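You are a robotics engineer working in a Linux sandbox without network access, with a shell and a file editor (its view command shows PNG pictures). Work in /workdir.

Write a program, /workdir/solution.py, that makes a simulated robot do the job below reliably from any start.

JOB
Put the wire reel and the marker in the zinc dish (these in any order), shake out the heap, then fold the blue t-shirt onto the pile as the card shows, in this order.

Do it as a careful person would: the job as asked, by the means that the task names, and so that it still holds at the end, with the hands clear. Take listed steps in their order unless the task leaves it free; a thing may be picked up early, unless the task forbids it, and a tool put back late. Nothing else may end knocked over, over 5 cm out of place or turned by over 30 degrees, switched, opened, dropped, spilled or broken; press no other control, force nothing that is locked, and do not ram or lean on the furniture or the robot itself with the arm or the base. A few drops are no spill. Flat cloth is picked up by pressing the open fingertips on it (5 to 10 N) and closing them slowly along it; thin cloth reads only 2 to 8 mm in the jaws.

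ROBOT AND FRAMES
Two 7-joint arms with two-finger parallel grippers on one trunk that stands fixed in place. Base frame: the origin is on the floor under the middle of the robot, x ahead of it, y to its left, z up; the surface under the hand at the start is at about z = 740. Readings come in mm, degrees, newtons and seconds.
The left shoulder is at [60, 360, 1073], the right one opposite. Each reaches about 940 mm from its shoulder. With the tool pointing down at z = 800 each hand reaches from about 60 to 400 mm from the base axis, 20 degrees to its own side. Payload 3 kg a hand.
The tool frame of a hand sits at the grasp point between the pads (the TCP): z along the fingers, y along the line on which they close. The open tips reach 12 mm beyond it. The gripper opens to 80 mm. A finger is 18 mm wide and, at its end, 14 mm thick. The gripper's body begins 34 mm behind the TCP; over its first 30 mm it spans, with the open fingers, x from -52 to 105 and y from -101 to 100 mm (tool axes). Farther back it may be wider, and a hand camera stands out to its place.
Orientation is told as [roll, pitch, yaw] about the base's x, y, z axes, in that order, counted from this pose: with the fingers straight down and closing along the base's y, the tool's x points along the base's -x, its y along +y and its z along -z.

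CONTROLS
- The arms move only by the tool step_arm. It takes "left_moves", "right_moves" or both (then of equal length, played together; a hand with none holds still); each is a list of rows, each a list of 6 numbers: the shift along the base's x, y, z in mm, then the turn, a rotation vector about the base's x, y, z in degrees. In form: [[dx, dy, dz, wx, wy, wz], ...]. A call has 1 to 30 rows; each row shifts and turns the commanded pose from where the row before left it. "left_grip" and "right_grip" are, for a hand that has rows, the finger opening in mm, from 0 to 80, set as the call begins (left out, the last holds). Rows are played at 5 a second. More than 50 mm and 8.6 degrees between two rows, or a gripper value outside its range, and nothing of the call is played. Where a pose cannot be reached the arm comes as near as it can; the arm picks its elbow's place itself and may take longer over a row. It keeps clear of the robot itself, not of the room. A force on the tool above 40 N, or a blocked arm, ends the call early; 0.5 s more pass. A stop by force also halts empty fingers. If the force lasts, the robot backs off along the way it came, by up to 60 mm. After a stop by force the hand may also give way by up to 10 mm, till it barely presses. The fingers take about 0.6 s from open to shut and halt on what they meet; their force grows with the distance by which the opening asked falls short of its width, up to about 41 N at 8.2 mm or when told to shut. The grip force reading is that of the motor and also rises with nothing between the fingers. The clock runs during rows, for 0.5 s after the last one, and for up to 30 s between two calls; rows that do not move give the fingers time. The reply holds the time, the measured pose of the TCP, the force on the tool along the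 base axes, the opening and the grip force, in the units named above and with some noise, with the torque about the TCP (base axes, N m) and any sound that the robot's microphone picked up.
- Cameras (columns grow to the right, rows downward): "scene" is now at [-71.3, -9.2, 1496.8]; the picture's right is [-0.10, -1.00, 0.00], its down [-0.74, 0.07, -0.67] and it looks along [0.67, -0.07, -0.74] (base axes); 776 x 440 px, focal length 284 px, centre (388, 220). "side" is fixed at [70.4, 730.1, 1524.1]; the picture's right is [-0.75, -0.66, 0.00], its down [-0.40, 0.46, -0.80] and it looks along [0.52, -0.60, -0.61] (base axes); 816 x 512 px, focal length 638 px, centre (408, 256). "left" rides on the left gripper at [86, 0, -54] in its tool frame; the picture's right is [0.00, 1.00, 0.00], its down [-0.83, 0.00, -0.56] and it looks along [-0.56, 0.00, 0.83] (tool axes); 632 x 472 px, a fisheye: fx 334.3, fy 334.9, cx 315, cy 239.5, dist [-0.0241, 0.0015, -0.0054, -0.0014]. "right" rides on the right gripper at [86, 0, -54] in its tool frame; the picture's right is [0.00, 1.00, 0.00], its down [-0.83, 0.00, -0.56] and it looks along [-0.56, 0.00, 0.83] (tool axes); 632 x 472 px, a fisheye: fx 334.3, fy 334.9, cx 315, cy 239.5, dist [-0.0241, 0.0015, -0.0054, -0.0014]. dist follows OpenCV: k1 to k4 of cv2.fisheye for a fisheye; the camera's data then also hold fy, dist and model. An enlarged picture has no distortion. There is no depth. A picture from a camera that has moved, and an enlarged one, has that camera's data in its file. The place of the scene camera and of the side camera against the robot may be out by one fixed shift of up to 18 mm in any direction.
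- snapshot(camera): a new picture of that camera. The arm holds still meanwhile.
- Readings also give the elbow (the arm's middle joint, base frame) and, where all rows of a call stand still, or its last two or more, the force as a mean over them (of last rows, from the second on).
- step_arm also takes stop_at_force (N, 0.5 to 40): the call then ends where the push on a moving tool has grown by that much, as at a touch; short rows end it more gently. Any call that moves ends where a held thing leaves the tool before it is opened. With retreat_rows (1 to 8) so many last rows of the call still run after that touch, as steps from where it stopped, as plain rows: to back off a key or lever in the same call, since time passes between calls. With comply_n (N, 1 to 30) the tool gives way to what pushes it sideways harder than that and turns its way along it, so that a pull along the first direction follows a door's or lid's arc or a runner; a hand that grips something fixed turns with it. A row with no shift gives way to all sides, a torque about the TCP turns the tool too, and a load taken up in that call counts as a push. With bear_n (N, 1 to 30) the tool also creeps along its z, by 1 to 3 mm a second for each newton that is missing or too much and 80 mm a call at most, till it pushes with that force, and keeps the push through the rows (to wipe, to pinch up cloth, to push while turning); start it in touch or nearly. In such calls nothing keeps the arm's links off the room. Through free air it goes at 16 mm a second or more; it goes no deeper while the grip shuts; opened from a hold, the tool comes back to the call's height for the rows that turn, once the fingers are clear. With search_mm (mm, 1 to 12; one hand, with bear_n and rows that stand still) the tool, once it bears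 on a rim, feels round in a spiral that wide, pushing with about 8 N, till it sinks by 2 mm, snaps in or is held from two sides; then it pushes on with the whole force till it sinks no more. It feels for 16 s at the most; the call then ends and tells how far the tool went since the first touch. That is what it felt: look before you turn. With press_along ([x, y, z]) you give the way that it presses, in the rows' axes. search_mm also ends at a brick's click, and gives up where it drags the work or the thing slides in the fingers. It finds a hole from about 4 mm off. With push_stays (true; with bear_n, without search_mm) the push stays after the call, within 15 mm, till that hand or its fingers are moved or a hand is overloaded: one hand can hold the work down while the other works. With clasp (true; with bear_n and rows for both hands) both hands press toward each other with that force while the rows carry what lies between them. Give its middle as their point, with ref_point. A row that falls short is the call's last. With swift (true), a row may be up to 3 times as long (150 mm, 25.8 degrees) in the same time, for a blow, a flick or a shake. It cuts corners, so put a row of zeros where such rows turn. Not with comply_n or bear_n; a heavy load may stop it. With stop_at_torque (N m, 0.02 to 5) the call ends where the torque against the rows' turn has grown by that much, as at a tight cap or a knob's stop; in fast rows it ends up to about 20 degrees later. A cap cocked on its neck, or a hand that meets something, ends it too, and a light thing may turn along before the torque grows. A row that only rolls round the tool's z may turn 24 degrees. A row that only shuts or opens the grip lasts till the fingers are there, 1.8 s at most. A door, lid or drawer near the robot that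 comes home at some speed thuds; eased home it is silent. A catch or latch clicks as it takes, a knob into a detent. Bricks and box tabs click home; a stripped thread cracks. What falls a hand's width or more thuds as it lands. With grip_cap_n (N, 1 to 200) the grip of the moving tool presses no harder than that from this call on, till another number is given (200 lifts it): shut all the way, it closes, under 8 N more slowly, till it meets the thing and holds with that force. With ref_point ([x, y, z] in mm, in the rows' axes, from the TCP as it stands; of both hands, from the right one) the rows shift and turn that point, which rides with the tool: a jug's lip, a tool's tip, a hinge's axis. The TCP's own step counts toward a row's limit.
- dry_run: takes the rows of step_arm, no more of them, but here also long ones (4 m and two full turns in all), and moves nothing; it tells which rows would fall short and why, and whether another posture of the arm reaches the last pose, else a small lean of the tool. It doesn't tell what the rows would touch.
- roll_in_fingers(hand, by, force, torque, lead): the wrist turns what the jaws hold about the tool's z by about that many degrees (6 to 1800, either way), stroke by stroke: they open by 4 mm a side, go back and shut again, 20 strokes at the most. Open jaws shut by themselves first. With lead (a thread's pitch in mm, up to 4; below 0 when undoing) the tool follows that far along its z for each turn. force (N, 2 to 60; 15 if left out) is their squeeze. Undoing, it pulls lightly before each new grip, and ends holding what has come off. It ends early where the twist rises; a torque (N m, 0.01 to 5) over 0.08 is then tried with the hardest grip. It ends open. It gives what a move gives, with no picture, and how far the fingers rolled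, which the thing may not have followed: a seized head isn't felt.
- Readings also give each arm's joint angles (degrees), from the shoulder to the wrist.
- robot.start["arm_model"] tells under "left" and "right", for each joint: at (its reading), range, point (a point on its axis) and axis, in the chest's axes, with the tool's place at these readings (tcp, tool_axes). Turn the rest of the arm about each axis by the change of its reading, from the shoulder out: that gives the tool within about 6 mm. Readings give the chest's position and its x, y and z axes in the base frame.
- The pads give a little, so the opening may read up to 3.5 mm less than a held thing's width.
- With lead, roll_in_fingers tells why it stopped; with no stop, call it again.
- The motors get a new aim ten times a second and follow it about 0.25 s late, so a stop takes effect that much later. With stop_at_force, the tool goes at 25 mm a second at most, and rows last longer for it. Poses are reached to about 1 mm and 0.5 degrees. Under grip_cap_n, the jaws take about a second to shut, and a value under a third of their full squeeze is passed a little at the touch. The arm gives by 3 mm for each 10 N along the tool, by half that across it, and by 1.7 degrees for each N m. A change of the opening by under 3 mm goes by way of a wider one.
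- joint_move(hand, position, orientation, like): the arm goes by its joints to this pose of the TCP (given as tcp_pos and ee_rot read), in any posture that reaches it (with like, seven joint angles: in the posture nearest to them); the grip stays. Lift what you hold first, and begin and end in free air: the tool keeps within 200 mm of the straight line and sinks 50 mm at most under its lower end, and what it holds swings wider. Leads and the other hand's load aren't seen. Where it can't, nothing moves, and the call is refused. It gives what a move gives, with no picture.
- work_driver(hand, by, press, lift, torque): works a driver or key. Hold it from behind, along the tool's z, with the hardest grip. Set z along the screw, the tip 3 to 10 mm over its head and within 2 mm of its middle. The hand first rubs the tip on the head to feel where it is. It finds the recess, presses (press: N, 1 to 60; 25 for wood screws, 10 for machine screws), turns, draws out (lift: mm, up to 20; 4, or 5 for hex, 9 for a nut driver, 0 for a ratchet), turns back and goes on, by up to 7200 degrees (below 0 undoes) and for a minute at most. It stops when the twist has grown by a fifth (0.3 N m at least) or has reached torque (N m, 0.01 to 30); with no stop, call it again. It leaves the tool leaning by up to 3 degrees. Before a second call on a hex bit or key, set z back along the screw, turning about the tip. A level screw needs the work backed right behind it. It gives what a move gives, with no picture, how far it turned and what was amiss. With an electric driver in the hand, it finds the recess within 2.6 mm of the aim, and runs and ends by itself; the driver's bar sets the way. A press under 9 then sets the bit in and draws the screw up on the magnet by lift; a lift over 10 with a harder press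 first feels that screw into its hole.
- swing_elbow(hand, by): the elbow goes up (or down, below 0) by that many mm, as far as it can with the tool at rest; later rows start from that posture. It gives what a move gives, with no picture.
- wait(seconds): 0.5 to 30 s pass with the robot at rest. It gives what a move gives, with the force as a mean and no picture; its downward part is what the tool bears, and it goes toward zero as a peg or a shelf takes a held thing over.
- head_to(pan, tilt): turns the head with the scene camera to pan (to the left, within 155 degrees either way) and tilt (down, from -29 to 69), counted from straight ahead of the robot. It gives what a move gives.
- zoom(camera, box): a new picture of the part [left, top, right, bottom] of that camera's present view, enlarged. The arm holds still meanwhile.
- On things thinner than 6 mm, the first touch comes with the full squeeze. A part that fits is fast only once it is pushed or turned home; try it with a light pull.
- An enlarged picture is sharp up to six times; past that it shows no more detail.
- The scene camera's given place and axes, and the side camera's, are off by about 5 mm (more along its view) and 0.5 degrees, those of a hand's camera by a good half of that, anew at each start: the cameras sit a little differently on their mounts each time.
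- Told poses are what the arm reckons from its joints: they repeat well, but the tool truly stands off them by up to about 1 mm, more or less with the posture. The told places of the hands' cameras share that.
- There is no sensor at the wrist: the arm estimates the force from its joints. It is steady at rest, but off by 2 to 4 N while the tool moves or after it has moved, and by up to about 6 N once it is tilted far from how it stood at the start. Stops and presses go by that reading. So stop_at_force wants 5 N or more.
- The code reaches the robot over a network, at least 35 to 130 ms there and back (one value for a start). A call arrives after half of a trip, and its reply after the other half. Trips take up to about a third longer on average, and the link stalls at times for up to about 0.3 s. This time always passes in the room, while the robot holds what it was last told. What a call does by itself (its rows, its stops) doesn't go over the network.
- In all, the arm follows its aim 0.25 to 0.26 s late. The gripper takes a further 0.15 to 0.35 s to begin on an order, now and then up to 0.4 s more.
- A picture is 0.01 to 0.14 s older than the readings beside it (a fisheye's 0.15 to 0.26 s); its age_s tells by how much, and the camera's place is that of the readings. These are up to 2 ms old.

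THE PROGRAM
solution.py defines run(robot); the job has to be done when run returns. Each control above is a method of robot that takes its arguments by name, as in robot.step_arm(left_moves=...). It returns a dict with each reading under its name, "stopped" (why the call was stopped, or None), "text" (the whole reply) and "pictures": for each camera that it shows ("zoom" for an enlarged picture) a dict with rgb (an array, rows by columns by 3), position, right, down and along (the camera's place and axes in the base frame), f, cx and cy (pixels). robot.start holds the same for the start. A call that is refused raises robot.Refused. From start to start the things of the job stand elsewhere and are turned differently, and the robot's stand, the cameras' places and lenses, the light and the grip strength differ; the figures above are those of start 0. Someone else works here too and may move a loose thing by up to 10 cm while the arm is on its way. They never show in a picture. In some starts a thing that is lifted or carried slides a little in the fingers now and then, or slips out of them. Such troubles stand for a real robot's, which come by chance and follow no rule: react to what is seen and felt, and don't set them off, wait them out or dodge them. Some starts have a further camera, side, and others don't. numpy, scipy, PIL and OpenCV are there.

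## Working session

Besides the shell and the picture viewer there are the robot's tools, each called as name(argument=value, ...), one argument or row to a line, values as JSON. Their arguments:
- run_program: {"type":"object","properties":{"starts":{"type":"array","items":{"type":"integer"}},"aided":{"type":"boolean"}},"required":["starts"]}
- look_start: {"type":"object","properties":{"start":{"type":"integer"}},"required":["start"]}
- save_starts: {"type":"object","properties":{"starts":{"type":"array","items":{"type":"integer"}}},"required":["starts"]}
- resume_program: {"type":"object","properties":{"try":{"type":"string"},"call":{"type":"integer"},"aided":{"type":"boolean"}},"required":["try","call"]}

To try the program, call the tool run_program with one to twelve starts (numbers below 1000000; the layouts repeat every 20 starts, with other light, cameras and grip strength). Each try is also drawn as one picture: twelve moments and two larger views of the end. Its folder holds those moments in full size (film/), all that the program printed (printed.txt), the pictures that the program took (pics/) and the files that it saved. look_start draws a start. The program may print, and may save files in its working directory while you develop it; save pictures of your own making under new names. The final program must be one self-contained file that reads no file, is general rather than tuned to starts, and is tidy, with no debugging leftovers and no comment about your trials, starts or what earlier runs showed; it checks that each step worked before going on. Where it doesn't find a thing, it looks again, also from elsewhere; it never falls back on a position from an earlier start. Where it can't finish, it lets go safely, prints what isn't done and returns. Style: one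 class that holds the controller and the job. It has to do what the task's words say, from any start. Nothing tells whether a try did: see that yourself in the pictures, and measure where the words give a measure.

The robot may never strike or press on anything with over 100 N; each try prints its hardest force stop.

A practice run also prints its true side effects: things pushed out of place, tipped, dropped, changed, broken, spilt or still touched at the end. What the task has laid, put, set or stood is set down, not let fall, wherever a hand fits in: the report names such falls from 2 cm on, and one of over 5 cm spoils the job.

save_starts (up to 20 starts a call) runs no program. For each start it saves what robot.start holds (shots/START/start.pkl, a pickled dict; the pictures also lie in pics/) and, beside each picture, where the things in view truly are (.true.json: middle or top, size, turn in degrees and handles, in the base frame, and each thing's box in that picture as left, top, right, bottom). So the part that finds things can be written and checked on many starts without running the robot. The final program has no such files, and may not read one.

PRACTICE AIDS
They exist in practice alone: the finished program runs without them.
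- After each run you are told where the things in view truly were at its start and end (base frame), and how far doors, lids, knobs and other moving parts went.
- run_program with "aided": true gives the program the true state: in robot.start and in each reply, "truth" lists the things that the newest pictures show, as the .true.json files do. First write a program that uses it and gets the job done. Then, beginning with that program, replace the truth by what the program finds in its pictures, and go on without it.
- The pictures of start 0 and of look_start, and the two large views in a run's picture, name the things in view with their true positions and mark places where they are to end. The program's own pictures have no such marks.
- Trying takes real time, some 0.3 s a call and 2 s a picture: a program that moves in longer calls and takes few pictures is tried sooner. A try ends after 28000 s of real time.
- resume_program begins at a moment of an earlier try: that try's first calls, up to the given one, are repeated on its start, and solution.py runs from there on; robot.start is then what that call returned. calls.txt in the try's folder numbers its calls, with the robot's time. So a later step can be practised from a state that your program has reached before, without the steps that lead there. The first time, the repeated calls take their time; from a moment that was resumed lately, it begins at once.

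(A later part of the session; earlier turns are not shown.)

```bash
cd /workdir/dev; cat p/e_fold.py
```

```text
    # ---- folding ----

    def seen_sides(self, frame, first, last):
        """How far the cloth reaches to the left and to the right (u) between two v, as the head sees it; NaN where an arm hides it."""
        blueness = self.top_view([self.snapshot('scene')], TABLE + 5)[1]
        spots, sides = np.stack(np.meshgrid(np.arange(70, 290, 2.), np.arange(first, last, 10.)), -1), []
        for side in SIDE.values():
            inner, outer = (lookup(blueness, place(frame, (spots + [by, 0]) * [side, 1])) for by in (-8, 8))
            edges = [spots[0, row, 0].mean() for row in (inner > 0.7) & (outer < 0.3) if row.any()]
            P('      edges', side, np.array([spots[0, row, 0].mean() if row.any() else 0 for row in (inner > 0.7) & (outer < 0.3)])[::2])
            sides.append(side * np.median(edges) if len(edges) > 3 else np.nan)
        return np.array(sides)

    def turn_over(self, moves, closing, opening, surface=TABLE, height=26):
        """Pinches the shirt for each hand (point, way into the cloth, goal) and carries it over in an arc, to a height over the table."""
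        if not self.pinch({hand: (point, self.yaw_for(hand, point, closing), way) for hand, (point, way, _) in moves.items()}, opening, 1.5, surface):
            raise Failed('the shirt could not be pinched up for a fold')
        arcs = {}
        for hand, (point, _, goal) in moves.items():
            start, onward = self.pose(hand)[:2], unit(goal - point)
            goal = goal - (start - point) @ onward * onward
            rise = 0.36 * np.linalg.norm(goal - start)
            arcs[hand] = [self.aim(hand, start + (goal - start) * (1 - np.cos(t)) / 2, TABLE + max(height, 26 + rise * np.sin(t) ** 0.8))
                          for t in np.linspace(0, 3.1415, 9)[1:]]
        self.carry(arcs, 70)

    def fold_sleeve(self, frame, hand, scale):
        """Folds a sleeve in, and draws it on till the head sees the fold where it should be."""
        mask, side = self.look(), SIDE[hand]
        closing, inset, opening, window = self.sleeving
        point = place(frame, outermost(mask, frame, hand, *window))
        way = onward = heading(frame[2] - 90 * side)
        u, v = unplace(frame, point + inset * way)
        P('   sleeve', hand, u, v)
        goal = place(frame, (side * (FOLDED_WIDTH + 60) - u, v))
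        self.turn_over({hand: (point + inset * way, way, goal)}, frame[2] + closing, opening, height=50)
        for tries in range(3):
            excess = side * np.polyval(scale, self.seen_sides(frame, 110, 340)[HANDS.index(hand)]) - FOLDED_WIDTH / 2 + 2
            by = min(1.9 * np.nan_to_num(excess, nan=18 * (tries == 0)), side * unplace(frame, self.pose(hand)[:2])[0] + 85)
            P('   excess', excess, by, unplace(frame, self.pose(hand)[:2]))
            if by < 7:
                break
            self.carry({hand: [self.aim(hand, self.pose(hand)[:2] + by * onward, TABLE + 50)]}, 25, pause=1)
        self.carry({hand: [self.aim(hand, self.pose(hand)[:2] + 5 * onward, TABLE + 30)]})
        self.slip_off([hand], onward)

    def fold_edge(self, frame, hand, mask, spot, flat_spot):
        """Folds in the bit of the edge that lies at a place (u, v), and lay at another while the shirt was flat."""
        point, side = place(frame, spot), SIDE[hand]
        way = inward(mask, point)
        u, v = unplace(frame, place(frame, flat_spot) + 13 * way)
        P('   corner', hand, spot, flat_spot)
        goal = place(frame, (side * (FOLDED_WIDTH + self.slack) - u, v))
        self.turn_over({hand: (point + 13 * way, way, goal)}, bearing(way) if self.corner_closing else 90, 32)
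        self.slip_off([hand], heading(frame[2] - 90 * side))

    def fold_sides(self, frame):
        """Folds in the sleeves, the corners of the hem, and what then still sticks out."""
        flat = self.look()
        self.call('head_to', pan=0, tilt=55)
        sides = np.median(extent(flat, frame, 340, 480), axis=1)
        seen = self.seen_sides(frame, 340, 480)
        scale = np.polyfit(np.where(np.abs(seen - sides) < 45, seen, sides), sides, 1)
        P('   scale', sides, seen)
        for hand in HANDS:
            self.fold_sleeve(frame, hand, scale)
        for hand in HANDS:
            mask = self.look()
            corner = outermost(mask, frame, hand, 0.5, 450, 720)
            if abs(corner[0]) > FOLDED_WIDTH / 2 + 8:
                self.fold_edge(frame, hand, mask, corner, outermost(flat, frame, hand, 0.5, 450, 720))
        for hand in HANDS * 2:
            mask = self.look(TABLE + 5)
            spot = outermost(mask, frame, hand, 0, 95, 720)
            if abs(spot[0]) > FOLDED_WIDTH / 2 + 32:
                self.fold_edge(frame, hand, mask, spot, spot)

    @staticmethod
    def far_corners(mask, frame, inset):
        """For each hand, the place (u, v) on the far edge of the folded shirt that is inset from the corner on its side."""
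        end = far_edge(mask, frame, [0])[0]
        sides = np.median(extent(mask, frame, end - 90, end - 30), axis=1)
        across = sides.mean() + max(113, np.ptp(sides) / 2 - inset) * np.array([1, -1])
        return dict(zip(HANDS, np.c_[across, far_edge(mask, frame, across - [10, -10])]))

    def fold_hem(self, frame):
        """Folds the hem up to the shoulders."""
        mask, back = self.look(TABLE + 5), -heading(frame[2])
        P('   strip', *extent(mask, frame, 80, 680)[:, ::4])
        ends = self.far_corners(mask, frame, 24)
        P('   hem', *ends.values())
        self.turn_over({hand: (place(frame, (u, v - 16)), back, place(frame, (u, 2 * FOLDED_LENGTH + self.hem_slack - (v - 16))))
                        for hand, (u, v) in ends.items()}, frame[2] + 90, 34, TABLE + 3, 38)
        self.snapshot('scene')
        self.slip_off(HANDS, back)

    # ---- the pile ----

    def measure_pile(self, z=PILE_TOP - 3):
        """Notes where the pile is, as seen from straight above it."""
        for height in (1200, 1260):
            blueness = self.top_view([self.peek('right', self.pile[0], height)], z)[1]
            found = find_pile(blueness * (GRID[..., 1] < self.lane - FOLDED_WIDTH / 2 - 20))
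            if found:
                P('   pile', *found)
                self.pile = found
                return found[0]
        raise Failed('the pile is not in sight')

    def shove(self, y, **options):
        """Moves the right hand across to y against the pile, going on where the pile's rocking stops it."""
        for _ in range(8):
            if self.move({'right': [self.pose('right') + [0, y - self.pose('right')[1], 0, 0, 0, 0]]}, 10, **options):
                return
            if options:
                self.stand(['right'], 4, **options)

    def pull_pile(self, y):
        """Slides the pile toward the middle of the table under the fingertips, till both hands reach it."""
        for _ in range(6):
            middle = self.measure_pile()
            if middle[1] > y - 25:
                return
            pose = self.aim('right', middle + [10, 0], PILE_TOP + 24, 0, (-20, 0))
            self.move({'right': [pose + [0, 0, 120, 0, 0, 0], pose]}, 100, 70)
            self.stand(['right'], 8, bear_n=18, press_along=[0, 0, -1])
            self.shove(y + 8, bear_n=18, press_along=[0, 0, -1])
            self.pile = (self.pose('right')[:2] + middle) / 2, *self.pile[1:]
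            self.move({'right': [self.raised('right', 120)]})
        raise Failed('the pile could not be pulled into reach')

    def push_pile(self, y, z):
        """Pushes the pile back to its place by its side."""
        for _ in range(6):
            middle = self.measure_pile(z)
            if middle[1] < y + 15:
                return
            pose = self.aim('right', middle + [10, PILE_SIZE[1] / 2 + 38], TABLE + 16, 90, (0, -30))
            self.move({'right': [pose + [0, 0, 190, 0, 0, 0], pose + [0, 0, 30, 0, 0, 0]]}, 100, 78)
            self.move({'right': [pose]}, 15)
            self.shove(pose[1] + y - middle[1] - 17)
            self.pile = middle + [0, min(0, self.pose('right')[1] - pose[1] + 20)], *self.pile[1:]
            self.move({'right': [self.pose('right') + [0, 30, up, 0, 0, 0] for up in (0, 150)]})
        raise Failed('the pile is not back in its place')

    def onto_pile(self, frame, mask):
        """Takes the packet by its fold and lays it over on the pile, collar first."""
        ends, back = self.far_corners(mask, frame, 26), -heading(frame[2])
        P('   packet', *ends.values(), *extent(mask, frame, 80, 360)[:, ::3])
        inset, opening = self.packet_pinch
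        spots = {hand: (place(frame, end) + inset * back, frame[2] - 90 * SIDE[hand], back) for hand, end in ends.items()}
        if not self.pinch(spots, opening, 3., TABLE + 10):
            raise Failed('the folded shirt could not be picked up')
        (x, y), span = (self.pose('left') + self.pose('right'))[:2] / 2, self.span()
        length = np.mean([v for _, v in ends.values()])
        self.sweep(span, [(x - 10, y, 850, frame[2]), (x - 70, y, 1020, 0), (x - 100, y, PILE_TOP + length + 35, 0)], 70)
        self.snapshot('scene')
        near = self.pile[0][0] + 12 - length / 2
        P('   near', near, length)
        self.lay(near + length + 15, near + 28, self.pile[0][1], PILE_TOP + length - 20, PILE_TOP + 32, curve=1.2)
```

```bash
cd /workdir/dev; cat p/d_unfold.py
```

```text
    # ---- shaking out ----

    @staticmethod
    def facing(point, angle, distance, lean=66.):
        """A pose that points at a point along a bearing. At this lean the hand's camera looks about level."""
        return np.r_[point[:2] - distance * heading(angle), point[2], angle, lean * heading(angle)]

    def shake(self, hands, by=90.):
        ends = {hand: self.aim(hand, self.pose(hand), self.pose(hand)[2] + by) for hand in hands}
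        self.carry({hand: [ends[hand], self.pose(hand)] * 2 for hand in hands}, 140)

    def grab_heap(self):
        """Takes hold of a heap by its top. Gives the hand that holds it, or None."""
        for z in (850, 805):
            depth = depth_inside(self.look(z - 60))
            core = GRID[depth > 0.5 * depth.max()]
            point = core[np.linalg.norm(core - GRID[depth > 0.7 * depth.max()].mean(0), axis=1).argmin()]
            hand = HANDS[int(point[1] < self.lane)]
            yaw = self.yaw_for(hand, point, 90)
            self.move({hand: [self.aim(hand, point, 980, yaw)]}, 120, 80)
            self.mind_elbow(hand)
            self.move({hand: [self.aim(hand, point, z, yaw)]})
            self.stand([hand], 1, 0)
            if self.holds([hand], 2):
                return hand
        return None

    def grab_sleeve(self, mask, collar, face_up):
        """Pinches up a sleeve of a shirt that lies spread, with the hand from which its print will hang toward the robot."""
        edge = outline(mask)
        hand, point = free_sleeve(mask)
        if collar is not None:
            tip = max(place(collar, HALF_SHIRT[5] * [[1, 1], [-1, 1]]), key=lambda tip: tip[0])
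            hand, point = HANDS[int(collar[1] < tip[1])], edge[np.linalg.norm(edge - tip, axis=1).argmin()]
        if area(mask) > 240e3:
            hand, point = 'left', edge[np.argmax(edge @ [-0.1, 1] - 1e3 * (edge[:, 0] < TABLE_EDGE + 40))]
        elif face_up:
            hand = OTHER[hand]
        if np.linalg.norm(point - SHOULDER[hand][:2]) > 850:
            hand = HANDS[int(point[1] < 0)]
        way = inward(mask, point)
        P('   grab', hand, point)
        if not self.pinch({hand: (point + 24 * way, self.yaw_for(hand, point, bearing(way)), way)}):
            raise Failed('the shirt could not be picked up')
        return hand

    def hang_up(self, holder):
        """Lets the shirt hang from one hand, with the other hand open beside it."""
        free, top = OTHER[holder], np.array([HANG_X, self.lane])
        if self.holds([free]):
            self.carry({hand: [self.aim(hand, (HANG_X - 30, self.lane + y * SIDE[hand]), z, -40 * SIDE[hand])]
                        for hand, y, z in ((holder, 50, 1330), (free, 260, 1230))}, 120)
            self.stand([free], 1, 80)
        self.carry({holder: [self.aim(holder, self.pose(holder), max(1000, self.pose(holder)[2])),
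                             self.aim(holder, top, HANG_Z, bearing(top - SHOULDER[holder][:2]))],
                    free: [self.aim(free, (500, self.lane + 340 * SIDE[free]), 1150, -60 * SIDE[free])]}, 120, grip={free: 80})
        self.shake([holder], -110)

    def take_lowest(self, holder):
        """Grasps the lowest point of the hanging shirt, a sleeve or a corner of the hem. Gives the span then held."""
        taker, top = OTHER[holder], self.pose(holder)[:3]
        for approach, above, deep in ((80, self.above, 12), (50, 45, 18), (108, 60, 18), (70, 110, 25)):
            level = np.clip(lowest(*side_view(self.snapshot('scene'), top))[2], 885, 1300)
            rays = []
            for angle in (108, 70):
                self.repose(taker, self.facing([HANG_X, self.lane, level + 5], -angle * SIDE[taker], 290), SIDEWAYS_JOINTS)
                picture = self.snapshot(taker)
                rays.append((picture['position'], lowest(*side_view(picture, top))))
            bottom = meet(rays)[0]
            P('   lowest', level, bottom, meet(rays)[1])
            bottom = np.r_[np.clip(bottom[:2], top[:2] - 150, top[:2] + 150), max(bottom[2] + above, 880)]
            angle = -approach * SIDE[taker]
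            self.carry({taker: [self.facing(bottom, angle, 130, 72), self.facing(bottom, angle, -deep, 72)]})
            self.stand([taker], 1, 0)
            if self.holds([taker], 1.9):
                return np.linalg.norm(bottom - top)
            self.stand([taker], 1, 80)
            self.carry({taker: [self.facing(bottom, angle, 200, 72)]})
        raise Failed('the lowest point of the shirt could not be grasped')

    def span(self):
        return np.linalg.norm((self.pose('left') - self.pose('right'))[:2])

    def sweep(self, span, way, step=100., twist=0., **options):
        """Takes an edge that both hands hold through places (x, y, z, turn), the turn counted from square to the robot.

        A twist turns the cloth between the hands toward the robot."""
        self.carry({hand: [self.aim(hand, (x, y) + side * span / 2 * heading(90 + turn), z, turn - side * (90 + twist)) for x, y, z, turn in way]
                    for hand, side in SIDE.items()}, step, **options)

    def spread(self, span, twist=0.):
        """Holds the shirt up between the hands, square to the robot."""
        self.sweep(span, [(SPREAD_X, self.lane, UNDER_SHELF, 0)], twist=twist)

    def front_view(self):
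        """The shirt between the hands as the head sees it: points, cloth mask and colours."""
        left, right = (self.pose(hand)[:3] for hand in HANDS)
        picture = self.snapshot('scene')
        points, mask, _ = side_view(picture, (left + right) / 2, max((left - right)[1] / 2 + 40, 330))
        return points, mask, sample(picture, points)[0]

    def tighten(self, widest):
        """Widens the hold by as much as the upper edge sags."""
        for _ in range(2):
            points, mask, _ = self.front_view()
            span, middle = self.span(), mask.shape[1] // 2
            sag = self.pose('left')[2] - np.median(points[mask[:, middle - 15:middle + 15].argmax(0), 0, 2]) - 25
            wider = min(widest, np.hypot(span, 2 * max(sag, 0)))
            P('   sag', sag, span, wider)
            if wider < span + 8:
                return
            self.spread(wider)

    def lay(self, start, end, y, top, bottom, twist=0., curve=1.35):
        """Lays the hanging shirt down from its lower end on, the hands going from x = start to x = end, at first faster than they sink."""
        span = self.span()
        start = min(start, SHOULDER['left'][0] + np.sqrt(915 ** 2 - (top - SHOULDER['left'][2]) ** 2 - (abs(y) - span / 2 + SHOULDER['left'][1]) ** 2))
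        self.sweep(span, [(start, y, max(top, self.pose('left')[2]), 0)], 70, twist, pause=3)
        self.sweep(span, [(start + (end - start) * t, y, top + (bottom - top) * t ** curve, 0) for t in np.linspace(0, 1, 15)], 120, twist)
        self.slip_off(HANDS, unit([end - start, 0]))

    def open_in_air(self, holder, by_sleeve):
        """Passes the shirt on by its lowest point till it hangs open between two far corners, shakes it and lays it down."""
        for tries in range(6):
            self.hang_up(holder)
            span, stay = self.take_lowest(holder), by_sleeve and tries < 1
            if span > 580:
                self.spread(span - 10)
                self.tighten(span + 30)
                self.shake(HANDS)
                hanging = self.front_view()[1].sum() * 9
                P('   diagonal', span, hanging)
                if hanging > (140e3 if stay else 100e3):
                    return self.lay(860, 300, self.lane, TABLE + 505, TABLE + 60)
            if span < 580 or not stay:
                holder = OTHER[holder]
        raise Failed('the shirt does not hang open')

    def lay_by_shoulders(self, collar):
        """Takes a shirt whose collar lies face up by the shoulders, shakes it and lays it face down, hem first, toward the robot."""
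        hold_u, twist, untwist = self.holding
        hold_v = np.interp(hold_u, *HALF_SHIRT[2:6].T) + 17
        slope = np.interp(hold_u, [200, 240], [20, 34])
        spots = sorted(((place(collar, (side * hold_u, hold_v)), collar[2] - slope * side) for side in (1, -1)), key=lambda spot: -spot[0][1])
        turn = wrap(bearing(spots[0][0] - spots[1][0]) - 90)
        if not self.pinch({hand: (point, self.yaw_for(hand, point, closing, 0.8 * turn - 70 * SIDE[hand]), heading(closing))
                           for hand, (point, closing) in zip(HANDS, spots)}):
            raise Failed('the shoulders could not be pinched up')
        middle, span = (self.pose('left') + self.pose('right'))[:2] / 2, self.span()
        self.sweep(span - 15, [(*middle, 880, turn), (*(middle + [SPREAD_X, self.lane]) / 2, 1150, turn / 2)])
        self.spread(span - 6, twist)
        self.shake(HANDS)
        self.snapshot('scene')
        self.lay(940, COLLAR_X + 12 + hold_v, self.lane, TABLE + SHIRT_LENGTH - hold_v + 30, TABLE + 22, untwist)

    def flat_frame(self, mask):
        """The shirt's frame if it lies flat, with its collar open toward the robot, where it can be folded; else None."""
        frame, across = np.array([COLLAR_X, self.lane, 0]), np.arange(-120, 121, 30)
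        for _ in range(2):
            sides = extent(mask, frame, 350, 580)
            slope, middle = np.polyfit(np.arange(350, 580, 10), sides.mean(0), 1)
            skew, end = np.polyfit(across, far_edge(mask, frame, across), 1)
            turn = np.degrees(np.arctan((slope - skew) / 2))
            frame = np.r_[place(frame, (middle + 460 * slope, end + 462 - SHIRT_LENGTH)) - 460 * heading(frame[2] + turn), frame[2] + turn]
        collar = lookup(mask.astype(float), [(max(TABLE_EDGE + 12, frame[0] + 70), frame[1] + u) for u in range(-100, 101, 20)]).mean()
        widths, crook = sides[0] - sides[1], np.ptp(far_edge(mask, frame, across))
        P('   flat', frame, np.percentile(widths, [10, 50, 90]), collar, np.degrees(slope), np.degrees(skew), crook)
        if collar > 0.9 and np.median(widths) > 2 * HALF_WIDTH - 36 and crook < 24 and abs(frame[2]) < 6 \
                and -50 < frame[0] - COLLAR_X < 35 and abs(frame[1] - self.lane) < 50:
            return frame
        return None

    def shake_out(self):
        """Gets the shirt to lie flat and face down, collar toward the robot. Gives its frame."""
        self.call('head_to', pan=0, tilt=25)
        for _ in range(16):
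            try:
                mask = self.look()
                shown = print_mask(self.colours, mask).sum()
                P('   fits', round(area(mask)), print_mask(self.colours, mask).sum())
                frame = self.flat_frame(mask) if area(mask) > 240e3 and shown < 50 else None
                if frame is not None:
                    return frame
                collar, miss = fit_collar(mask)
                P('   collar', collar, miss)
                if miss > 3.8 or area(mask) < 110e3:
                    collar = None
                if collar is not None and shown > 50 and abs(wrap(collar[2] - 180)) < 75:
                    self.lay_by_shoulders(collar)
                else:
                    holder = self.grab_heap() if area(mask) < 55e3 else None
                    self.open_in_air(holder or self.grab_sleeve(mask, collar, shown > 250), area(mask) > 110e3)
            except Failed as trouble:
                print(trouble)
                P('FAILED', trouble)
                self.put_down()
        raise Failed('the shirt does not lie flat')

    def put_down(self):
        """Lowers what the hands still hold to the middle of the lane and lets go."""
        hands = [hand for hand in HANDS if self.holds([hand])]
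        if hands:
            high = max(self.pose(hand)[2] for hand in hands) > 1000
            self.move({hand: [self.aim(hand, (x, self.lane + 130 * SIDE[hand]), z) for x, z in [(720, 1300)] * int(high) + [(450, 850)]] for hand in hands})
            self.let_go(hands, 80)
```

```bash
cd /workdir/dev; cat p/a_head.py
```

```text
"""Clears the table, shakes out the blue t-shirt and folds it onto the pile.

Lengths are in mm and angles in degrees, in the base frame. A hand's pose is the vector
[x, y, z, yaw, lean_x, lean_y]: the tool turned by yaw about the vertical, and its fingers
then leant that many degrees toward +x and +y. Places on the shirt are (u, v): across from
its middle, and down from the neck points.
"""
import cv2
import numpy as np
from scipy import ndimage, optimize
from scipy.spatial.transform import Rotation

HANDS = ('left', 'right')
SIDE = {'left': 1, 'right': -1}
OTHER = {'left': 'right', 'right': 'left'}
SHOULDER = {hand: np.array([60., 360. * side, 1073.]) for hand, side in SIDE.items()}
REST_JOINTS = [10, -33, 10, 100, 5, 113, 20]
SIDEWAYS_JOINTS = [0, 10, -10, 115, 95, 70, -115]
TABLE = 740.
TABLE_EDGE, FARTHEST = 245., 865.  # between these x cloth can be pinched up
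UNDER_SHELF = 1430.
MAX_TABLE_LEAN = 28.
HANG_X, HANG_Z, SPREAD_X = 600., 1640., 520.  # where one hand and two hands hold the shirt up
COLLAR_X = 180.  # where the neck lies while the shirt is folded, just over the table's edge

# The map of the table: cell size, and the place of every cell.
CELL = 2.5
CORNER = np.array([110., -1050.])
GRID = np.stack(np.meshgrid(np.arange(CORNER[0], 1050, CELL), np.arange(CORNER[1], 600, CELL), indexing='ij'), -1)

# Half the outline of a t-shirt that lies flat, from the back of the neck to the hem.
HALF_SHIRT = np.array([(0, 22), (45, 16), (76, 0), (95, 18), (216, 70), (369, 188), (280, 312), (245, 275), (245, 680)], float)
SHIRT = np.r_[HALF_SHIRT, HALF_SHIRT[:0:-1] * [-1, 1]]
SHIRT_LENGTH, HALF_WIDTH = 670., 236.
FOLDED_WIDTH, FOLDED_LENGTH = 278., 364.
DISH_SIZE = np.array([164., 134.])
PILE_SIZE, PILE_TOP = np.array([362., 278.]), 779.

# For each loose thing: its size from above, half its height, its hue against the wood, its place across the dish.
THINGS = {'wire reel': ((48, 48), 14, -127, 29), 'marker': ((111, 18), 9, -84, -27)}


class Failed(Exception):
    """A step could not be done."""


def unit(vector):
    return np.asarray(vector, float) / max(np.linalg.norm(vector), 1e-9)


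def bearing(vector):
    return np.degrees(np.arctan2(vector[1], vector[0]))


def heading(angle):
    return np.array([np.cos(np.radians(angle)), np.sin(np.radians(angle))])


def wrap(angle, period=360.):
    return (angle + period / 2) % period - period / 2


def attitude(pose):
    return Rotation.from_rotvec([pose[5], -pose[4], 0], degrees=True) * Rotation.from_euler('z', pose[3], degrees=True)


def project(picture, points):
    """Pixels of points in a picture; NaN where they are out of view."""
    offset = np.asarray(points, float) - picture['position']
    x, y, z = (offset @ np.asarray(picture[axis], float) for axis in ('right', 'down', 'along'))
    radius = np.hypot(x, y) + 1e-9
    angle = np.arctan2(radius, z)
    if 'dist' in picture:
        spread = angle * np.polyval([*picture['dist'][::-1], 1], angle ** 2)
    else:
        spread = np.tan(angle)
    column = picture['cx'] + picture['f'] * spread * x / radius
    row = picture['cy'] + picture.get('fy', picture['f']) * spread * y / radius
    rows, columns = picture['rgb'].shape[:2]
    seen = (angle < 1.02) & (column >= 0) & (column <= columns - 1) & (row >= 0) & (row <= rows - 1)
    return np.where(seen[..., None], np.stack([column, row], -1), np.nan)


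def sample(picture, points):
    """Colours of a grid of points, and how far to trust each: not at all out of view or behind the open fingers."""
    pixels = np.nan_to_num(project(picture, points), nan=-9).astype(np.float32)
    rows, columns = picture['rgb'].shape[:2]
    margin = np.minimum(pixels, [columns, rows] - pixels).min(-1)
    if 'dist' in picture:
        across, down = np.moveaxis(pixels - [picture['cx'], picture['cy']], -1, 0)
        between = np.minimum(0.31 * picture['f'] - np.abs(across), 0.58 * picture['f'] - down)
        margin = np.minimum(margin, np.maximum(0.24 * picture['f'] - down, between))
    colours = cv2.remap(picture['rgb'], pixels[..., 0], pixels[..., 1], cv2.INTER_LINEAR)
    return colours.astype(np.float32), np.clip(margin / 20, 0, 1)


def at_height(points, z):
    return np.concatenate([points, np.full(points.shape[:-1] + (1,), z)], -1)


def tint(colours, channel, blur=1.):
    """Log ratio of the green (1) or blue (2) channel to the red one."""
    colours = cv2.GaussianBlur(colours, (0, 0), blur) + 3
    return np.log(colours[..., channel] / colours[..., 0])


def to_cells(points):
    return (np.asarray(points, float) - CORNER) / CELL


def lookup(field, points):
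    return ndimage.map_coordinates(field, np.moveaxis(to_cells(points), -1, 0), order=1, mode='nearest')


def region(polygon):
    """The map's cells inside a polygon."""
    mask = np.zeros(GRID.shape[:2], np.uint8)
    cv2.fillPoly(mask, [np.round(to_cells(polygon)[:, ::-1] * 8).astype(np.int32)], 1, shift=3)
    return mask > 0


def area(mask):
    return mask.sum() * CELL ** 2


def depth_inside(mask):
    """Distance of every cell from the mask's edge, negative outside."""
    inside, outside = (cv2.distanceTransform(m.astype(np.uint8), cv2.DIST_L2, 5) for m in (mask, ~mask))
    return CELL * np.where(mask, inside - 0.5, 0.5 - outside)


def blobs(mask):
    """The connected parts of a mask, largest first."""
    labels, count = ndimage.label(mask)
    sizes = np.bincount(labels.ravel())[1:]
    return [labels == k + 1 for k in np.argsort(-sizes)[:6]]


def resample(polygon, step):
    """Evenly spaced points round a closed polygon."""
    ring = np.r_[polygon, polygon[:1]]
    along = np.r_[0, np.cumsum(np.linalg.norm(np.diff(ring, axis=0), axis=1))]
    marks = np.linspace(0, along[-1], max(8, int(along[-1] / step)), endpoint=False)
    return np.stack([np.interp(marks, along, ring[:, k]) for k in (0, 1)], 1)


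def outline(mask, step=5.):
    """Points round a mask, anticlockwise."""
    contours = cv2.findContours(mask.astype(np.uint8), cv2.RETR_EXTERNAL, cv2.CHAIN_APPROX_NONE)[0]
    points = max(contours, key=len)[:, 0, ::-1] * CELL + CORNER
    points = resample(ndimage.gaussian_filter1d(points, 1.5, axis=0, mode='wrap'), step)
    return points if cv2.contourArea(points.astype(np.float32), True) > 0 else points[::-1]


def rectangle(mask):
    """Middle, size (long side first) and bearing of the long side of the smallest rectangle round a mask."""
    middle, size, angle = cv2.minAreaRect(outline(mask, 2.5).astype(np.float32))
    return np.array(middle), np.sort(size)[::-1], wrap(angle + 90 * (size[0] < size[1]), 180)


def box(middle, size, angle):
    """The corners of a rectangle."""
    return middle + np.array([(1, 1), (-1, 1), (-1, -1), (1, -1)]) * size / 2 @ [heading(angle), heading(angle + 90)]


def place(frame, points):
    """Table places of shirt places (u, v). A frame is x, y of the neck and the bearing from there to the hem."""
    return frame[:2] + np.asarray(points, float) @ [heading(frame[2] + 90), heading(frame[2])]


def unplace(frame, points):
    return (np.asarray(points, float) - frame[:2]) @ np.transpose([heading(frame[2] + 90), heading(frame[2])])


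def side_view(picture, top, width=210.):
    """Cloth that hangs from a point, seen on the upright plane through it: points, cloth mask, mask of what is in view."""
    across = heading(bearing(top - picture['position']) + 90)
    heights, offsets = np.meshgrid(np.arange(top[2] + 30, TABLE - 120, -3.), np.arange(-width, width, 3.), indexing='ij')
    points = np.dstack([top[:2] + offsets[..., None] * across, heights])
    colours, weight = sample(picture, points)
    seen = ndimage.binary_erosion(weight > 0, iterations=2, border_value=1)
    blue, bright = tint(colours, 2, 0.8), colours.mean(-1)
    core = seen & (np.abs(offsets) < width - 130) & (bright < np.percentile(bright[seen], 70))
    if core.sum() < 50:
        return points, np.zeros_like(seen), seen
    cloth, room = np.percentile(blue[core], 90), np.percentile(blue[seen], 25)
    darkness = np.log((np.median(bright[seen & (blue < room + 0.1)]) + 3) / (bright + 3))
    mask = seen & ((blue - room) / max(cloth - room, 0.4) + 0.45 * np.clip(darkness, -1, 0.8) > 0.6) & (bright < 205)
    parts = blobs(ndimage.binary_opening(mask)) or [mask]
    mask = max(parts, key=lambda part: (part & core).sum())
    return points, ndimage.binary_fill_holes(mask), seen


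def lowest(points, mask, seen):
    """The lowest point of hanging cloth."""
    rows = np.flatnonzero(mask.any(1))[-3:]
    if not len(rows):
        raise Failed('the hanging shirt is not in sight')
    return points[rows][mask[rows]].mean(0)


def print_mask(colours, cloth):
    """Where the light print shows on the dark cloth."""
    red = cv2.GaussianBlur(colours[..., 0], (0, 0), 1.)
    around = ndimage.median_filter(red[::4, ::4], 9).repeat(4, 0).repeat(4, 1)[:red.shape[0], :red.shape[1]]
    return ndimage.binary_erosion(cloth, iterations=5) & (red > 1.5 * around + 8)


def fit_collar(mask):
    """The frame in which the neck and shoulders of a flat shirt fit the mask's outline best, and how far off they are on average."""
    depth, edge, rim = depth_inside(mask), outline(mask, 15.), resample(SHIRT, 8.)
    rim = rim[rim[:, 1] < 66]

    def misses(frame):
        points = place(frame, rim)
        return np.where(points[:, 0] > TABLE_EDGE + 8, lookup(depth, points), 25.)

    # First guesses put the middle of the neck at each point of the edge in turn.
    angles = bearing((np.roll(edge, -9, 0) - np.roll(edge, 9, 0)).T) + 90
    guesses = [np.r_[point - HALF_SHIRT[0, 1] * heading(angle), angle] for point, angle in zip(edge, angles)]
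    guesses.sort(key=lambda frame: np.minimum(np.abs(misses(frame)), 30).mean())
    best = min((optimize.least_squares(misses, guess, loss='cauchy', f_scale=5., x_scale=[1, 1, 0.2], max_nfev=30)
                for guess in guesses[:12]), key=lambda result: result.cost)
    return best.x, np.minimum(np.abs(best.fun), 30).mean()


def free_sleeve(mask):
    """For a shirt that lies doubled between a shoulder and the hem: the hand at its blunter end, and the far corner next to that."""
    edge = outline(mask)
    ends = edge[[edge[:, 1].argmax(), edge[:, 1].argmin()]]
    hand = HANDS[np.argmax([(np.linalg.norm(GRID[mask] - end, axis=1) < 130).sum() for end in ends])]
    bend = wrap(bearing((np.roll(edge, -8, 0) - edge).T) - bearing((edge - np.roll(edge, 8, 0)).T))
    depth = (edge[:, 0] - edge[:, 0].min()) * (edge[:, 0] < FARTHEST)
    corners = edge[(bend == ndimage.maximum_filter1d(bend, 15, mode='wrap')) & (bend > 50) & (depth > 0.65 * depth.max())]
    return hand, max(corners, key=lambda corner: corner[1] * SIDE[hand], default=edge[depth.argmax()])


def extent(mask, frame, first, last):
    """How far the cloth reaches to the left and to the right (u), for each 10 mm between two v."""
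    spots = np.stack(np.meshgrid(np.arange(-300, 301, 2.), np.arange(first, last, 10.)), -1)
    covered = np.where(lookup(mask.astype(float), place(frame, spots)) > 0.5, spots[..., 0], 0)
    return np.array([covered.max(1), covered.min(1)])


def far_edge(mask, frame, across):
    """How far the cloth reaches toward the hem (v) at some u."""
    spots = unplace(frame, GRID[mask])
    return np.array([spots[np.abs(spots[:, 0] - u) < 12, 1].max(initial=0) for u in across])


def outermost(mask, frame, hand, slant, first, last):
    """The place (u, v) between two v where the outline reaches farthest out on a hand's side, counting v in by slant."""
    spots = unplace(frame, outline(mask))
    return spots[np.argmax(spots @ [SIDE[hand], slant] - 1e3 * ((spots[:, 1] < first) | (spots[:, 1] > last)))]


def inward(mask, point):
    """The direction from a point at the cloth's edge into the cloth."""
    near = mask & (np.linalg.norm(GRID - point, axis=-1) < 70)
    return unit(GRID[near].mean(0) - point) if near.any() else np.zeros(2)


def find_dish(blueness):
    """Middle and bearing of the long side of the grey rectangle that stands out best from the wood, or None."""
    grey = np.interp(blueness, [0.08, 0.25, 0.7, 0.85], [0, 1, 1, 0])
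    grey[ndimage.binary_dilation(blueness < -0.5, iterations=4)] = 0.8
    offsets = np.stack(np.mgrid[-56:57, -56:57], -1) * CELL
    in_reach = (np.linalg.norm(GRID - SHOULDER['right'][:2], axis=-1) < 860) & (np.abs(GRID[..., 0] - 575) < 265)
    best = (0.45, None)
    for angle in range(0, 180, 5):
        beyond = (np.abs(offsets @ np.transpose([heading(angle), heading(angle + 90)])) - DISH_SIZE / 2 - 4).max(-1)
        inside, ring = (beyond <= 0) & (beyond > -40), (beyond > 0) & (beyond < 22)
        score = cv2.filter2D(grey.astype(np.float32), -1, inside / inside.sum() - ring / ring.sum()) * in_reach
        best = max(best, (score.max(), (GRID[np.unravel_index(score.argmax(), score.shape)], angle)), key=lambda entry: entry[0])
    return best[1]


def find_pile(blueness):
    """The rectangle round the blue patch that is most like a folded shirt, or None."""
    parts = [ndimage.binary_fill_holes(part) for part in blobs(ndimage.binary_opening((blueness > 0.7) & (GRID[..., 0] > TABLE_EDGE), iterations=3))]
    fits = [(np.abs(rectangle(part)[1] / PILE_SIZE - 1).sum() + 2 * abs(area(part) / PILE_SIZE.prod() - 0.95), rectangle(part)) for part in parts]
    return min([fit for fit in fits if fit[0] < 0.7], key=lambda fit: fit[0], default=(0, None))[1]


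def find_thing(name, colours, blueness):
    """The rectangle round a loose thing in a top view, or None."""
    size, _, hue, _ = THINGS[name]
    wood = (np.abs(blueness) < 0.12) & (colours.min(-1) > 10)
    green, blue = (tint(colours, channel, 0.6) for channel in (1, 2))
    chroma = np.stack([green, blue - green], -1)
    chroma -= np.median(chroma[wood], 0)
    strength, off_hue = chroma @ heading(hue), np.abs(chroma @ heading(hue + 90))
    vivid = (strength > 0.24) & (off_hue < 0.38 * strength) & (GRID[..., 0] > TABLE_EDGE) & (GRID[..., 1] < 480)
    fits = []
    for part in blobs(ndimage.binary_opening(ndimage.binary_closing(vivid, iterations=3), iterations=2)):
        peak = np.percentile(strength[part], 75)
        core = ndimage.binary_closing(part & (strength > 0.45 * peak), iterations=3)
        if core.sum() > 50:
            fits.append((np.abs(rectangle(core)[1] - size).sum() / 40 + 0.35 / peak, rectangle(core)))
    return min([fit for fit in fits if fit[0] < 2], key=lambda fit: fit[0], default=(0, None))[1]


def meet(rays):
    """The point nearest to some rays (origin, point on it), and its largest distance from them."""
    planes = [np.eye(3) - np.outer(unit(point - origin), unit(point - origin)) for origin, point in rays]
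    nearest = np.linalg.lstsq(sum(planes), sum(plane @ ray[0] for plane, ray in zip(planes, rays)), rcond=None)[0]
    return nearest, max(np.linalg.norm(plane @ (nearest - ray[0])) for plane, ray in zip(planes, rays))
```

```bash
cd /workdir/dev; cat p/b_motion.py p/c_things.py p/z_debug.py
```

```text
class Job:
    """The controller and the job."""

    def __init__(self, robot):
        self.robot = robot
        self.now = dict(robot.start)
        self.overview = None  # the pictures of the table, if nothing has moved since they were taken
        self.lane = 0.  # y of the strip of table in which the shirt is worked on
        self.taken = GRID[..., 0] < TABLE_EDGE  # cells in which the shirt is not looked for

    # ---- moving ----

    def call(self, name, **arguments):
        reply = getattr(self.robot, name)(**arguments)
        self.now.update(reply)
        if name != 'snapshot':
            self.overview = None
        return reply

    def pose(self, hand):
        position = np.array(self.now[hand + '_tcp_pos'], float)
        turn = Rotation.from_euler('xyz', self.now[hand + '_ee_rot'], degrees=True)
        fingers = turn.apply([0, 0, -1])
        lean = unit(fingers[:2]) * np.degrees(np.arccos(np.clip(-fingers[2], -1, 1)))
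        yaw = bearing((attitude([0, 0, 0, 0, *lean]).inv() * turn).apply([1, 0, 0]))
        outward = bearing(position - SHOULDER[hand])
        return np.r_[position, outward + wrap(yaw - outward), lean]

    def opening(self, hand):
        return self.now[hand + '_gripper_width']

    @staticmethod
    def strain(hand, position, leans):
        """For each lean (x, y) of the tool at a position, by how much the wrist is too far from the shoulder or too near it."""
        angles = np.linalg.norm(leans, axis=1) + 1e-9
        fingers = np.c_[leans * (np.sin(np.radians(angles)) / angles)[:, None], -np.cos(np.radians(angles))]
        flange = position - 210 * fingers - SHOULDER[hand]
        span = np.hypot((flange * fingers).sum(1), np.linalg.norm(np.cross(flange, fingers), axis=1) - 88)
        return np.maximum(0, np.maximum(span - np.interp(angles, [0, MAX_TABLE_LEAN], [680, 706]), 255 - span))

    def lean_needed(self, hand, position):
        """The least lean away from the shoulder (toward it, if negative) that leaves the wrist well in reach."""
        leans = np.array(sorted(range(-40, 111, 2), key=abs), float)
        return leans[self.strain(hand, position, np.outer(leans, unit((position - SHOULDER[hand])[:2]))).argmin()]

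    def aim(self, hand, point, z, yaw=None, lean=None):
        """A pose at a point of the table's map and a height, leaning as asked or as the reach needs."""
        position = np.r_[point[:2], z]
        if lean is None:
            lean = self.lean_needed(hand, position)
        if np.ndim(lean) == 0:
            lean = lean * unit((position - SHOULDER[hand])[:2])
        return np.r_[position, self.pose(hand)[3] if yaw is None else yaw, lean]

    def raised(self, hand, by):
        return self.pose(hand) + [0, 0, by, 0, 0, 0]

    def move(self, paths, step=100., grip=None, pause=0, **options):
        """Takes each hand through its poses in rows of at most step mm. Tells whether it went all the way."""
        paths = {hand: np.vstack([self.pose(hand), poses]) for hand, poses in paths.items()}
        if not {'bear_n', 'stop_at_force'} & set(options):
            options['swift'] = True
        turn_step = 22. if 'swift' in options else 7.5
        rows = {hand: [] for hand in paths}
        for leg in range(max(map(len, paths.values())) - 1):
            ends = {hand: path[np.minimum([leg, leg + 1], len(path) - 1)] for hand, path in paths.items()}
            count = max(max(np.linalg.norm((b - a)[:3]) / step, np.linalg.norm((b - a)[3:]) / turn_step) for a, b in ends.values())
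            for hand, (a, b) in ends.items():
                poses = np.linspace(a, b, max(1, int(np.ceil(count))) + 1)
                rows[hand] += [[*(q - p)[:3], *(attitude(q) * attitude(p).inv()).as_rotvec(degrees=True)] for p, q in zip(poses, poses[1:])]
        for hand in paths:
            rows[hand] = np.array(rows[hand] + [[0] * 6] * pause).tolist()
            width = grip.get(hand) if isinstance(grip, dict) else grip
            if width is not None:
                options[hand + '_grip'] = width
        for first in range(0, max(map(len, rows.values())), 30):
            if self.call('step_arm', **{hand + '_moves': rows[hand][first:first + 30] for hand in paths}, **options)['stopped']:
                return False
        return all(np.linalg.norm((self.pose(hand) - path[-1])[:3]) < 25 for hand, path in paths.items())

    def repose(self, hand, pose, joints):
        """Takes a hand to a pose through free air, with the arm in the posture nearest to some joint angles."""
        try:
            self.call('joint_move', hand=hand, position=pose[:3].tolist(), like=joints,
                      orientation=attitude(pose).as_euler('xyz', degrees=True).tolist())
        except self.robot.Refused:
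            P('   refused')
            self.move({hand: [pose]})

    def mind_elbow(self, hand):
        """Brings an elbow that has drifted toward the other arm back over the line from the shoulder to the hand."""
        pose = self.pose(hand)
        outward = bearing(pose[:3] - SHOULDER[hand])
        if (self.now[hand + '_elbow'] - SHOULDER[hand])[:2] @ heading(outward - 90 * SIDE[hand]) > 130:
            P('   elbow', hand, self.now[hand + '_elbow'])
            self.repose(hand, pose, [-SIDE[hand] * outward, 15, 0, 135, 0, 30, SIDE[hand] * (pose[3] - outward)])

    def carry(self, paths, step=100., **options):
        """A move during which the shirt has to stay in the hands that hold it."""
        holding = [hand for hand in HANDS if self.holds([hand])]
        if not (holding and self.move(paths, step, **options) and self.holds(holding)):
            raise Failed('the shirt slipped out or the hand met something')

    def stand(self, hands, rows=1, grip=None, **options):
        """Rows without a shift, for the fingers or for bearing down."""
        for hand in hands:
            options[hand + '_moves'] = [[0] * 6] * rows
            if grip is not None:
                options[hand + '_grip'] = grip
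        return self.call('step_arm', **options)

    def rest(self):
        """Brings both hands to where their cameras overlook the table."""
        goals = {hand: self.aim(hand, (330, self.lane + 210 * SIDE[hand]), 1400, 0, 0) for hand in HANDS}
        if any(np.abs(self.pose(hand) - goals[hand]).max() > 8 or self.opening(hand) < 75 for hand in HANDS):
            self.move({hand: [self.raised(hand, max(0, 880 - self.pose(hand)[2])), goals[hand]] for hand in HANDS}, 140, 80, pause=1)
        for hand in HANDS:
            if np.abs(np.subtract(self.now[hand + '_joint angles'], REST_JOINTS)).max() > 35:
                self.repose(hand, goals[hand], REST_JOINTS)

    # ---- seeing ----

    def snapshot(self, camera):
        return self.call('snapshot', camera=camera)['pictures'][camera]

    @staticmethod
    def top_view(pictures, z=TABLE + 3):
        """The table from above: its colours, and each cell's blueness from 0 (bare wood) to 1 (the shirts)."""
        points = at_height(GRID, z)
        colours, blueness, total = 0, 0, 1e-12
        for picture in pictures:
            seen, weight = sample(picture, points)
            blue = tint(seen, 2)
            on_table = (weight > 0.5) & (GRID[..., 0] > 260) & (np.abs(GRID[..., 1] + 100) < 600)
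            wood, shirt = np.percentile(blue[on_table], [25, 97])
            blue = (blue - wood) / max(shirt - wood, 0.6)
            weight = weight * (1000 / np.linalg.norm(points - picture['position'], axis=-1)) ** 12
            colours, blueness, total = colours + seen * weight[..., None], blueness + blue * weight, total + weight
        return (colours / total[..., None]).astype(np.float32), blueness / total

    def overlook(self):
        """The hands' pictures of the whole table."""
        self.rest()
        if not self.overview:
            self.overview = [self.snapshot(hand) for hand in HANDS]
        return self.overview

    def peek(self, hand, point, z, yaw=0.):
        """A picture from close above a point, in which the fingers do not hide it."""
        self.move({hand: [self.aim(hand, point[:2] + (86 - 0.3 * (z + 54 - TABLE)) * heading(yaw), z, yaw)]}, 140, pause=1)
        return self.snapshot(hand)

    def search(self, what, finder):
        """What a finder makes of the hands' pictures, taken from further places till it finds something."""
        for point in (None, (480, -380), (600, 50), (650, -560)):
            found = finder(self.overlook() if point is None else [self.peek('right', np.array(point), 1220)])
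            if found is not None:
                return found
        raise Failed(f'the {what} was not found')

    def look(self, z=TABLE + 3):
        """The cells that the shirt covers."""
        self.colours, blueness = self.top_view(self.overlook(), z)
        parts = blobs(ndimage.binary_opening((blueness > 0.7) & ~self.taken, iterations=2))
        if not parts:
            raise Failed('the shirt is not in sight')
        return ndimage.binary_fill_holes(parts[0])

    # ---- handling cloth ----

    @staticmethod
    def tip_drop(pose, opening):
        """How far the lowest corner of the fingertips is under the TCP."""
        corners = [(x, y * (opening / 2 + 10), -12) for x in (-9, 9) for y in (-1, 1)]
        return -attitude(pose).apply(corners)[:, 2].min()

    @staticmethod
    def yaw_for(hand, point, closing, near=None):
        """Of the two yaws that close the fingers along a bearing, the one that suits the wrist or is nearer to a given one."""
        if near is None:
            near = 0.6 * bearing(point[:2] - SHOULDER[hand][:2]) - 12 * SIDE[hand]
        return near + wrap(closing + 90 - near, 180)

    def level_pose(self, hand, point, z, yaw):
        """The pose nearest to a yaw and to upright that reaches a point with both fingertips at the same height."""
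        turns, leans = (grid.ravel() for grid in np.mgrid[-90:91:10, -34:23:2])
        vectors = (leans * heading(yaw + turns)).T
        best = np.argmin(np.abs(turns) / 3 + np.abs(leans) / 2 + 3 * self.strain(hand, np.r_[point, z], vectors))
        return np.r_[point, z, yaw + turns[best], vectors[best]]

    def press(self, spots, opening, surface=TABLE, bear_n=7, **options):
        """Sets the open fingertips of each hand down at its spot (point, yaw) and bears on them."""
        poses = {hand: self.level_pose(hand, point, surface + 17, yaw) for hand, (point, yaw) in spots.items()}
        afar = [hand for hand, pose in poses.items() if np.linalg.norm((self.pose(hand) - pose)[:3]) > 50]
        if afar:
            self.move({hand: [self.aim(hand, poses[hand], surface + 150, poses[hand][3])] for hand in afar}, 140, opening)
        for hand in afar:
            self.mind_elbow(hand)
        for pose in poses.values():
            pose[2] = surface + self.tip_drop(pose, opening) + 6
        self.move({hand: [pose + [0, 0, 30, 0, 0, 0], pose] for hand, pose in poses.items()}, 100, opening, pause=0 if afar else 1)
        for _ in range(3):
            self.stand(poses, 3, bear_n=bear_n, **options)
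            if all(self.now[hand + '_wrist_force'][2] > 2.5 for hand in poses):
                return

    def pinch(self, spots, opening=40, least=2., surface=TABLE):
        """Pinches up the cloth at a spot (point, yaw, way into the cloth) for each hand. Tells whether all of them hold some."""
        missing = list(spots)
        for tries in range(3):
            self.press({hand: (spots[hand][0] + 8 * tries * spots[hand][2], spots[hand][1]) for hand in missing}, opening + 6 * tries, surface)
            if self.stand(missing, 1, 0, bear_n=7)['stopped']:
                self.stand(missing, 1, 0)
            missing = [hand for hand in missing if not self.holds([hand], least if tries < 2 else 1.2)]
            if not missing:
                return True
        self.let_go(spots)
        return False

    def holds(self, hands, least=0.8):
        return all(least < self.opening(hand) < 27 for hand in hands)

    def let_go(self, hands, opening=40):
        """Opens the fingers and draws them out of the cloth."""
        self.stand(hands, 1, opening)
        self.move({hand: [self.aim(hand, self.pose(hand), self.pose(hand)[2] + 90)] for hand in hands})

    def slip_off(self, hands, onward):
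        """Lets go of an edge that trails from the fingers, going on the same way so that it falls flat."""
        self.stand(hands, 1, 18)
        self.move({hand: [self.aim(hand, self.pose(hand)[:2] + 28 * onward, self.pose(hand)[2] + up) for up in (10, 90)] for hand in hands}, 45, 36)

    # ---- clearing the table ----

    def locate(self, name, pictures):
        """Where a loose thing is, and the bearing of its long side, or None."""
        z = TABLE + THINGS[name][1]
        sightings = [(picture['position'], find_thing(name, *self.top_view([picture], z))) for picture in pictures]
        sightings = [(origin, found) for origin, found in sightings if found]
        if not sightings:
            return None
        point, miss = meet([(origin, np.r_[found[0], z]) for origin, found in sightings])
        if len(sightings) < 2 or miss > 20 or point[2] < z + 30:
            point = np.r_[sightings[-1][1][0], z]
        return point, sightings[-1][1][2]

    def pick(self, name, point, angle, clearance):
        """Takes a loose thing with the right hand, after a close look from where it is about to reach down."""
        length, width = THINGS[name][0]
        opening = min(80, width + clearance)
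        for _ in range(4):
            yaw = self.yaw_for('right', point, angle + 90) if length > width else 0.
            self.move({'right': [self.aim('right', point, 1000, yaw)]}, 140, 80)
            found = find_thing(name, *self.top_view([self.peek('right', point, point[2] + 150, yaw)], point[2] + 5))
            if found is None:
                return False
            shift, point, angle = np.linalg.norm(found[0] - point[:2]), np.r_[found[0], point[2]], found[2]
            if shift < 25:
                break
        yaw = self.yaw_for('right', point, angle + 90) if length > width else 0.
        goal = self.aim('right', point, point[2], yaw)
        goal[2] += self.tip_drop(goal, opening) + 3 - THINGS[name][1]
        self.move({'right': [goal + [0, 0, 70, 0, 0, 0], goal + [0, 0, 32, 0, 0, 0]]}, 60, opening)
        self.move({'right': [goal]}, 8, stop_at_force=10)
        if self.pose('right')[2] < goal[2] + 8:
            self.stand(['right'], 1, 0)
        if width - 22 < self.opening('right') < width + 12 and self.opening('right') > 8:
            return True
        self.let_go(['right'], opening)
        return False

    def put_in_dish(self, name, dish):
        """Carries the held thing to the dish, low over its rim, and sets it down in it. Tells whether that went well."""
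        grasp, held = self.pose('right'), self.opening('right')
        yaw = self.yaw_for('right', dish[0], dish[1] + 90 * (THINGS[name][0][0] > THINGS[name][0][1]))

        def carried(poses, step, **options):
            self.move({'right': poses}, step, **options)
            return self.opening('right') > held - 9

        spot = dish[0] + THINGS[name][3] * heading(wrap(dish[1] + 90, 180))
        goal = self.aim('right', spot, grasp[2], yaw, max(8, self.lean_needed('right', np.r_[spot, TABLE])))
        over = goal + [0, 0, 44, 0, 0, 0]
        beside = over + [-30, 170, 0, 0, 0, 0]
        high = max(950 if grasp[1] > beside[1] + 250 else 850, grasp[2] + 60)
        placed = carried([self.aim('right', grasp, high), self.aim('right', beside, high, yaw), beside], 80) and carried([over], 45)
        placed = placed and carried([goal], 6, stop_at_force=6) and self.pose('right')[2] < goal[2] + 20
        if not placed and self.opening('right') > 8:
            self.move({'right': [self.aim('right', self.pose('right'), over[2]), beside]}, 45)
            self.move({'right': [beside - [0, 0, 48, 0, 0, 0]]}, 6, stop_at_force=6)
        self.let_go(['right'], min(80, held + 13))
        return placed

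    def clear_table(self):
        """Puts the loose things in the dish, till each has been set down there and is seen there."""
        def dish_in(pictures):
            return find_dish(self.top_view(pictures, TABLE + 13)[1])

        dish, unsettled = None, set()
        for _ in range(10):
            rough = self.search('dish', dish_in)
            if dish is None or np.linalg.norm(rough[0] - dish[0]) > 28:
                dish = dish_in([self.peek('right', rough[0], 1060)]) or rough
            inside = depth_inside(region(box(dish[0], DISH_SIZE, dish[1])))
            for name in THINGS:
                point, angle = self.search(name, lambda pictures: self.locate(name, pictures))
                P('   thing', name, point, angle, dish[0], dish[1])
                in_dish = lookup(inside, [point[:2]])[0] > 0
                if name in unsettled or not in_dish:
                    unsettled.discard(name)
                    if self.pick(name, point + [0, 0, 4 * in_dish], angle, 18 if in_dish else 60) and not self.put_in_dish(name, dish):
                        unsettled.add(name)
                    break
            else:
                return dish
        raise Failed('the reel and the marker are not both in the dish')

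    def survey(self, dish):
        """Notes where the pile is, and lays the lane for the shirt clear of it."""
        self.pile = self.search('pile', lambda pictures: find_pile(self.top_view(pictures, PILE_TOP - 8)[1]))
        self.lane = np.clip(box(*self.pile)[:, 1].max() + 515, -70, 0)
        behind_dish = (GRID[..., 0] > 830) & (GRID[..., 1] < dish[0][1] + 230)
        self.taken |= region(box(self.pile[0], self.pile[1] + 40, self.pile[2])) | region(box(dish[0], DISH_SIZE + 30, dish[1])) | behind_dish


import time
LOG=open('log.txt','w',buffering=1)
def P(*a): print(*[np.round(x).astype(int).tolist() if isinstance(x,np.ndarray) else round(x,2) if isinstance(x,float) else x for x in a],file=LOG)
class Spy:
    def __init__(s,robot): s.r=robot;s.start=robot.start;s.Refused=robot.Refused;s.t0=time.time();s.n=0;s.truth=robot.start.get('truth');s.last=None;s.cap=4200
    def __getattr__(s,name):
        def f(**k):
            import sys
            fr=sys._getframe(1);st=[]
            while fr and len(st)<3:
                if fr.f_code.co_name not in('call','move','stand','snapshot','<listcomp>','<dictcomp>','run','<module>','_run_code','_run_module_as_main'): st.append(fr.f_code.co_name)
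                fr=fr.f_back
            if time.time()-s.t0>s.cap: raise TimeoutError
            o=getattr(s.r,name)(**k);s.n+=1
            hs=[h for h in HANDS if h+'_moves' in k or k.get('hand')==h];I=lambda v:','.join('%d'%round(x) for x in v)
            P(f"#{s.n} t{o.get('time_s',0):.1f}|{time.time()-s.t0:.0f} {'<'.join(st[:2])} {name if name!='step_arm' else len(k[hs[0]+'_moves'])} {k.get('camera','')}",*[f"{h[0]}:{I(o[h+'_tcp_pos'])} F{I(o[h+'_wrist_force'])} w{o[h+'_gripper_width']} r[{I(o[h+'_ee_rot'])}] q[{I(o[h+'_joint angles'])}]" for h in hs])
            ex=[l for l in o['text'].split('\n') if l and not l.startswith(('time_s','left_','right_','chest','head','left joints','right joints','stops so far'))]
            if ex and name not in('snapshot','zoom'): P('     !',' / '.join(ex)[:330])
            if 'truth' in o:
                s.truth=o['truth'];t=s.thing('blue t-shirt')
                if t and name in('snapshot','zoom'):
                    line='     shirt %s top %d open %.2f'%(' '.join(I(c) for c in t['own_corners']+[t['neck']]),t['top_z'],t['lies_open'])
                    if line!=s.last: P(line)
                    s.last=line
            return o
        return f
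    def thing(s,n):
        T=[t for t in s.truth or [] if t['name']==n]
        return max(T,key=lambda t:t.get('centre',[0,0,0])[2]) if T else None
```

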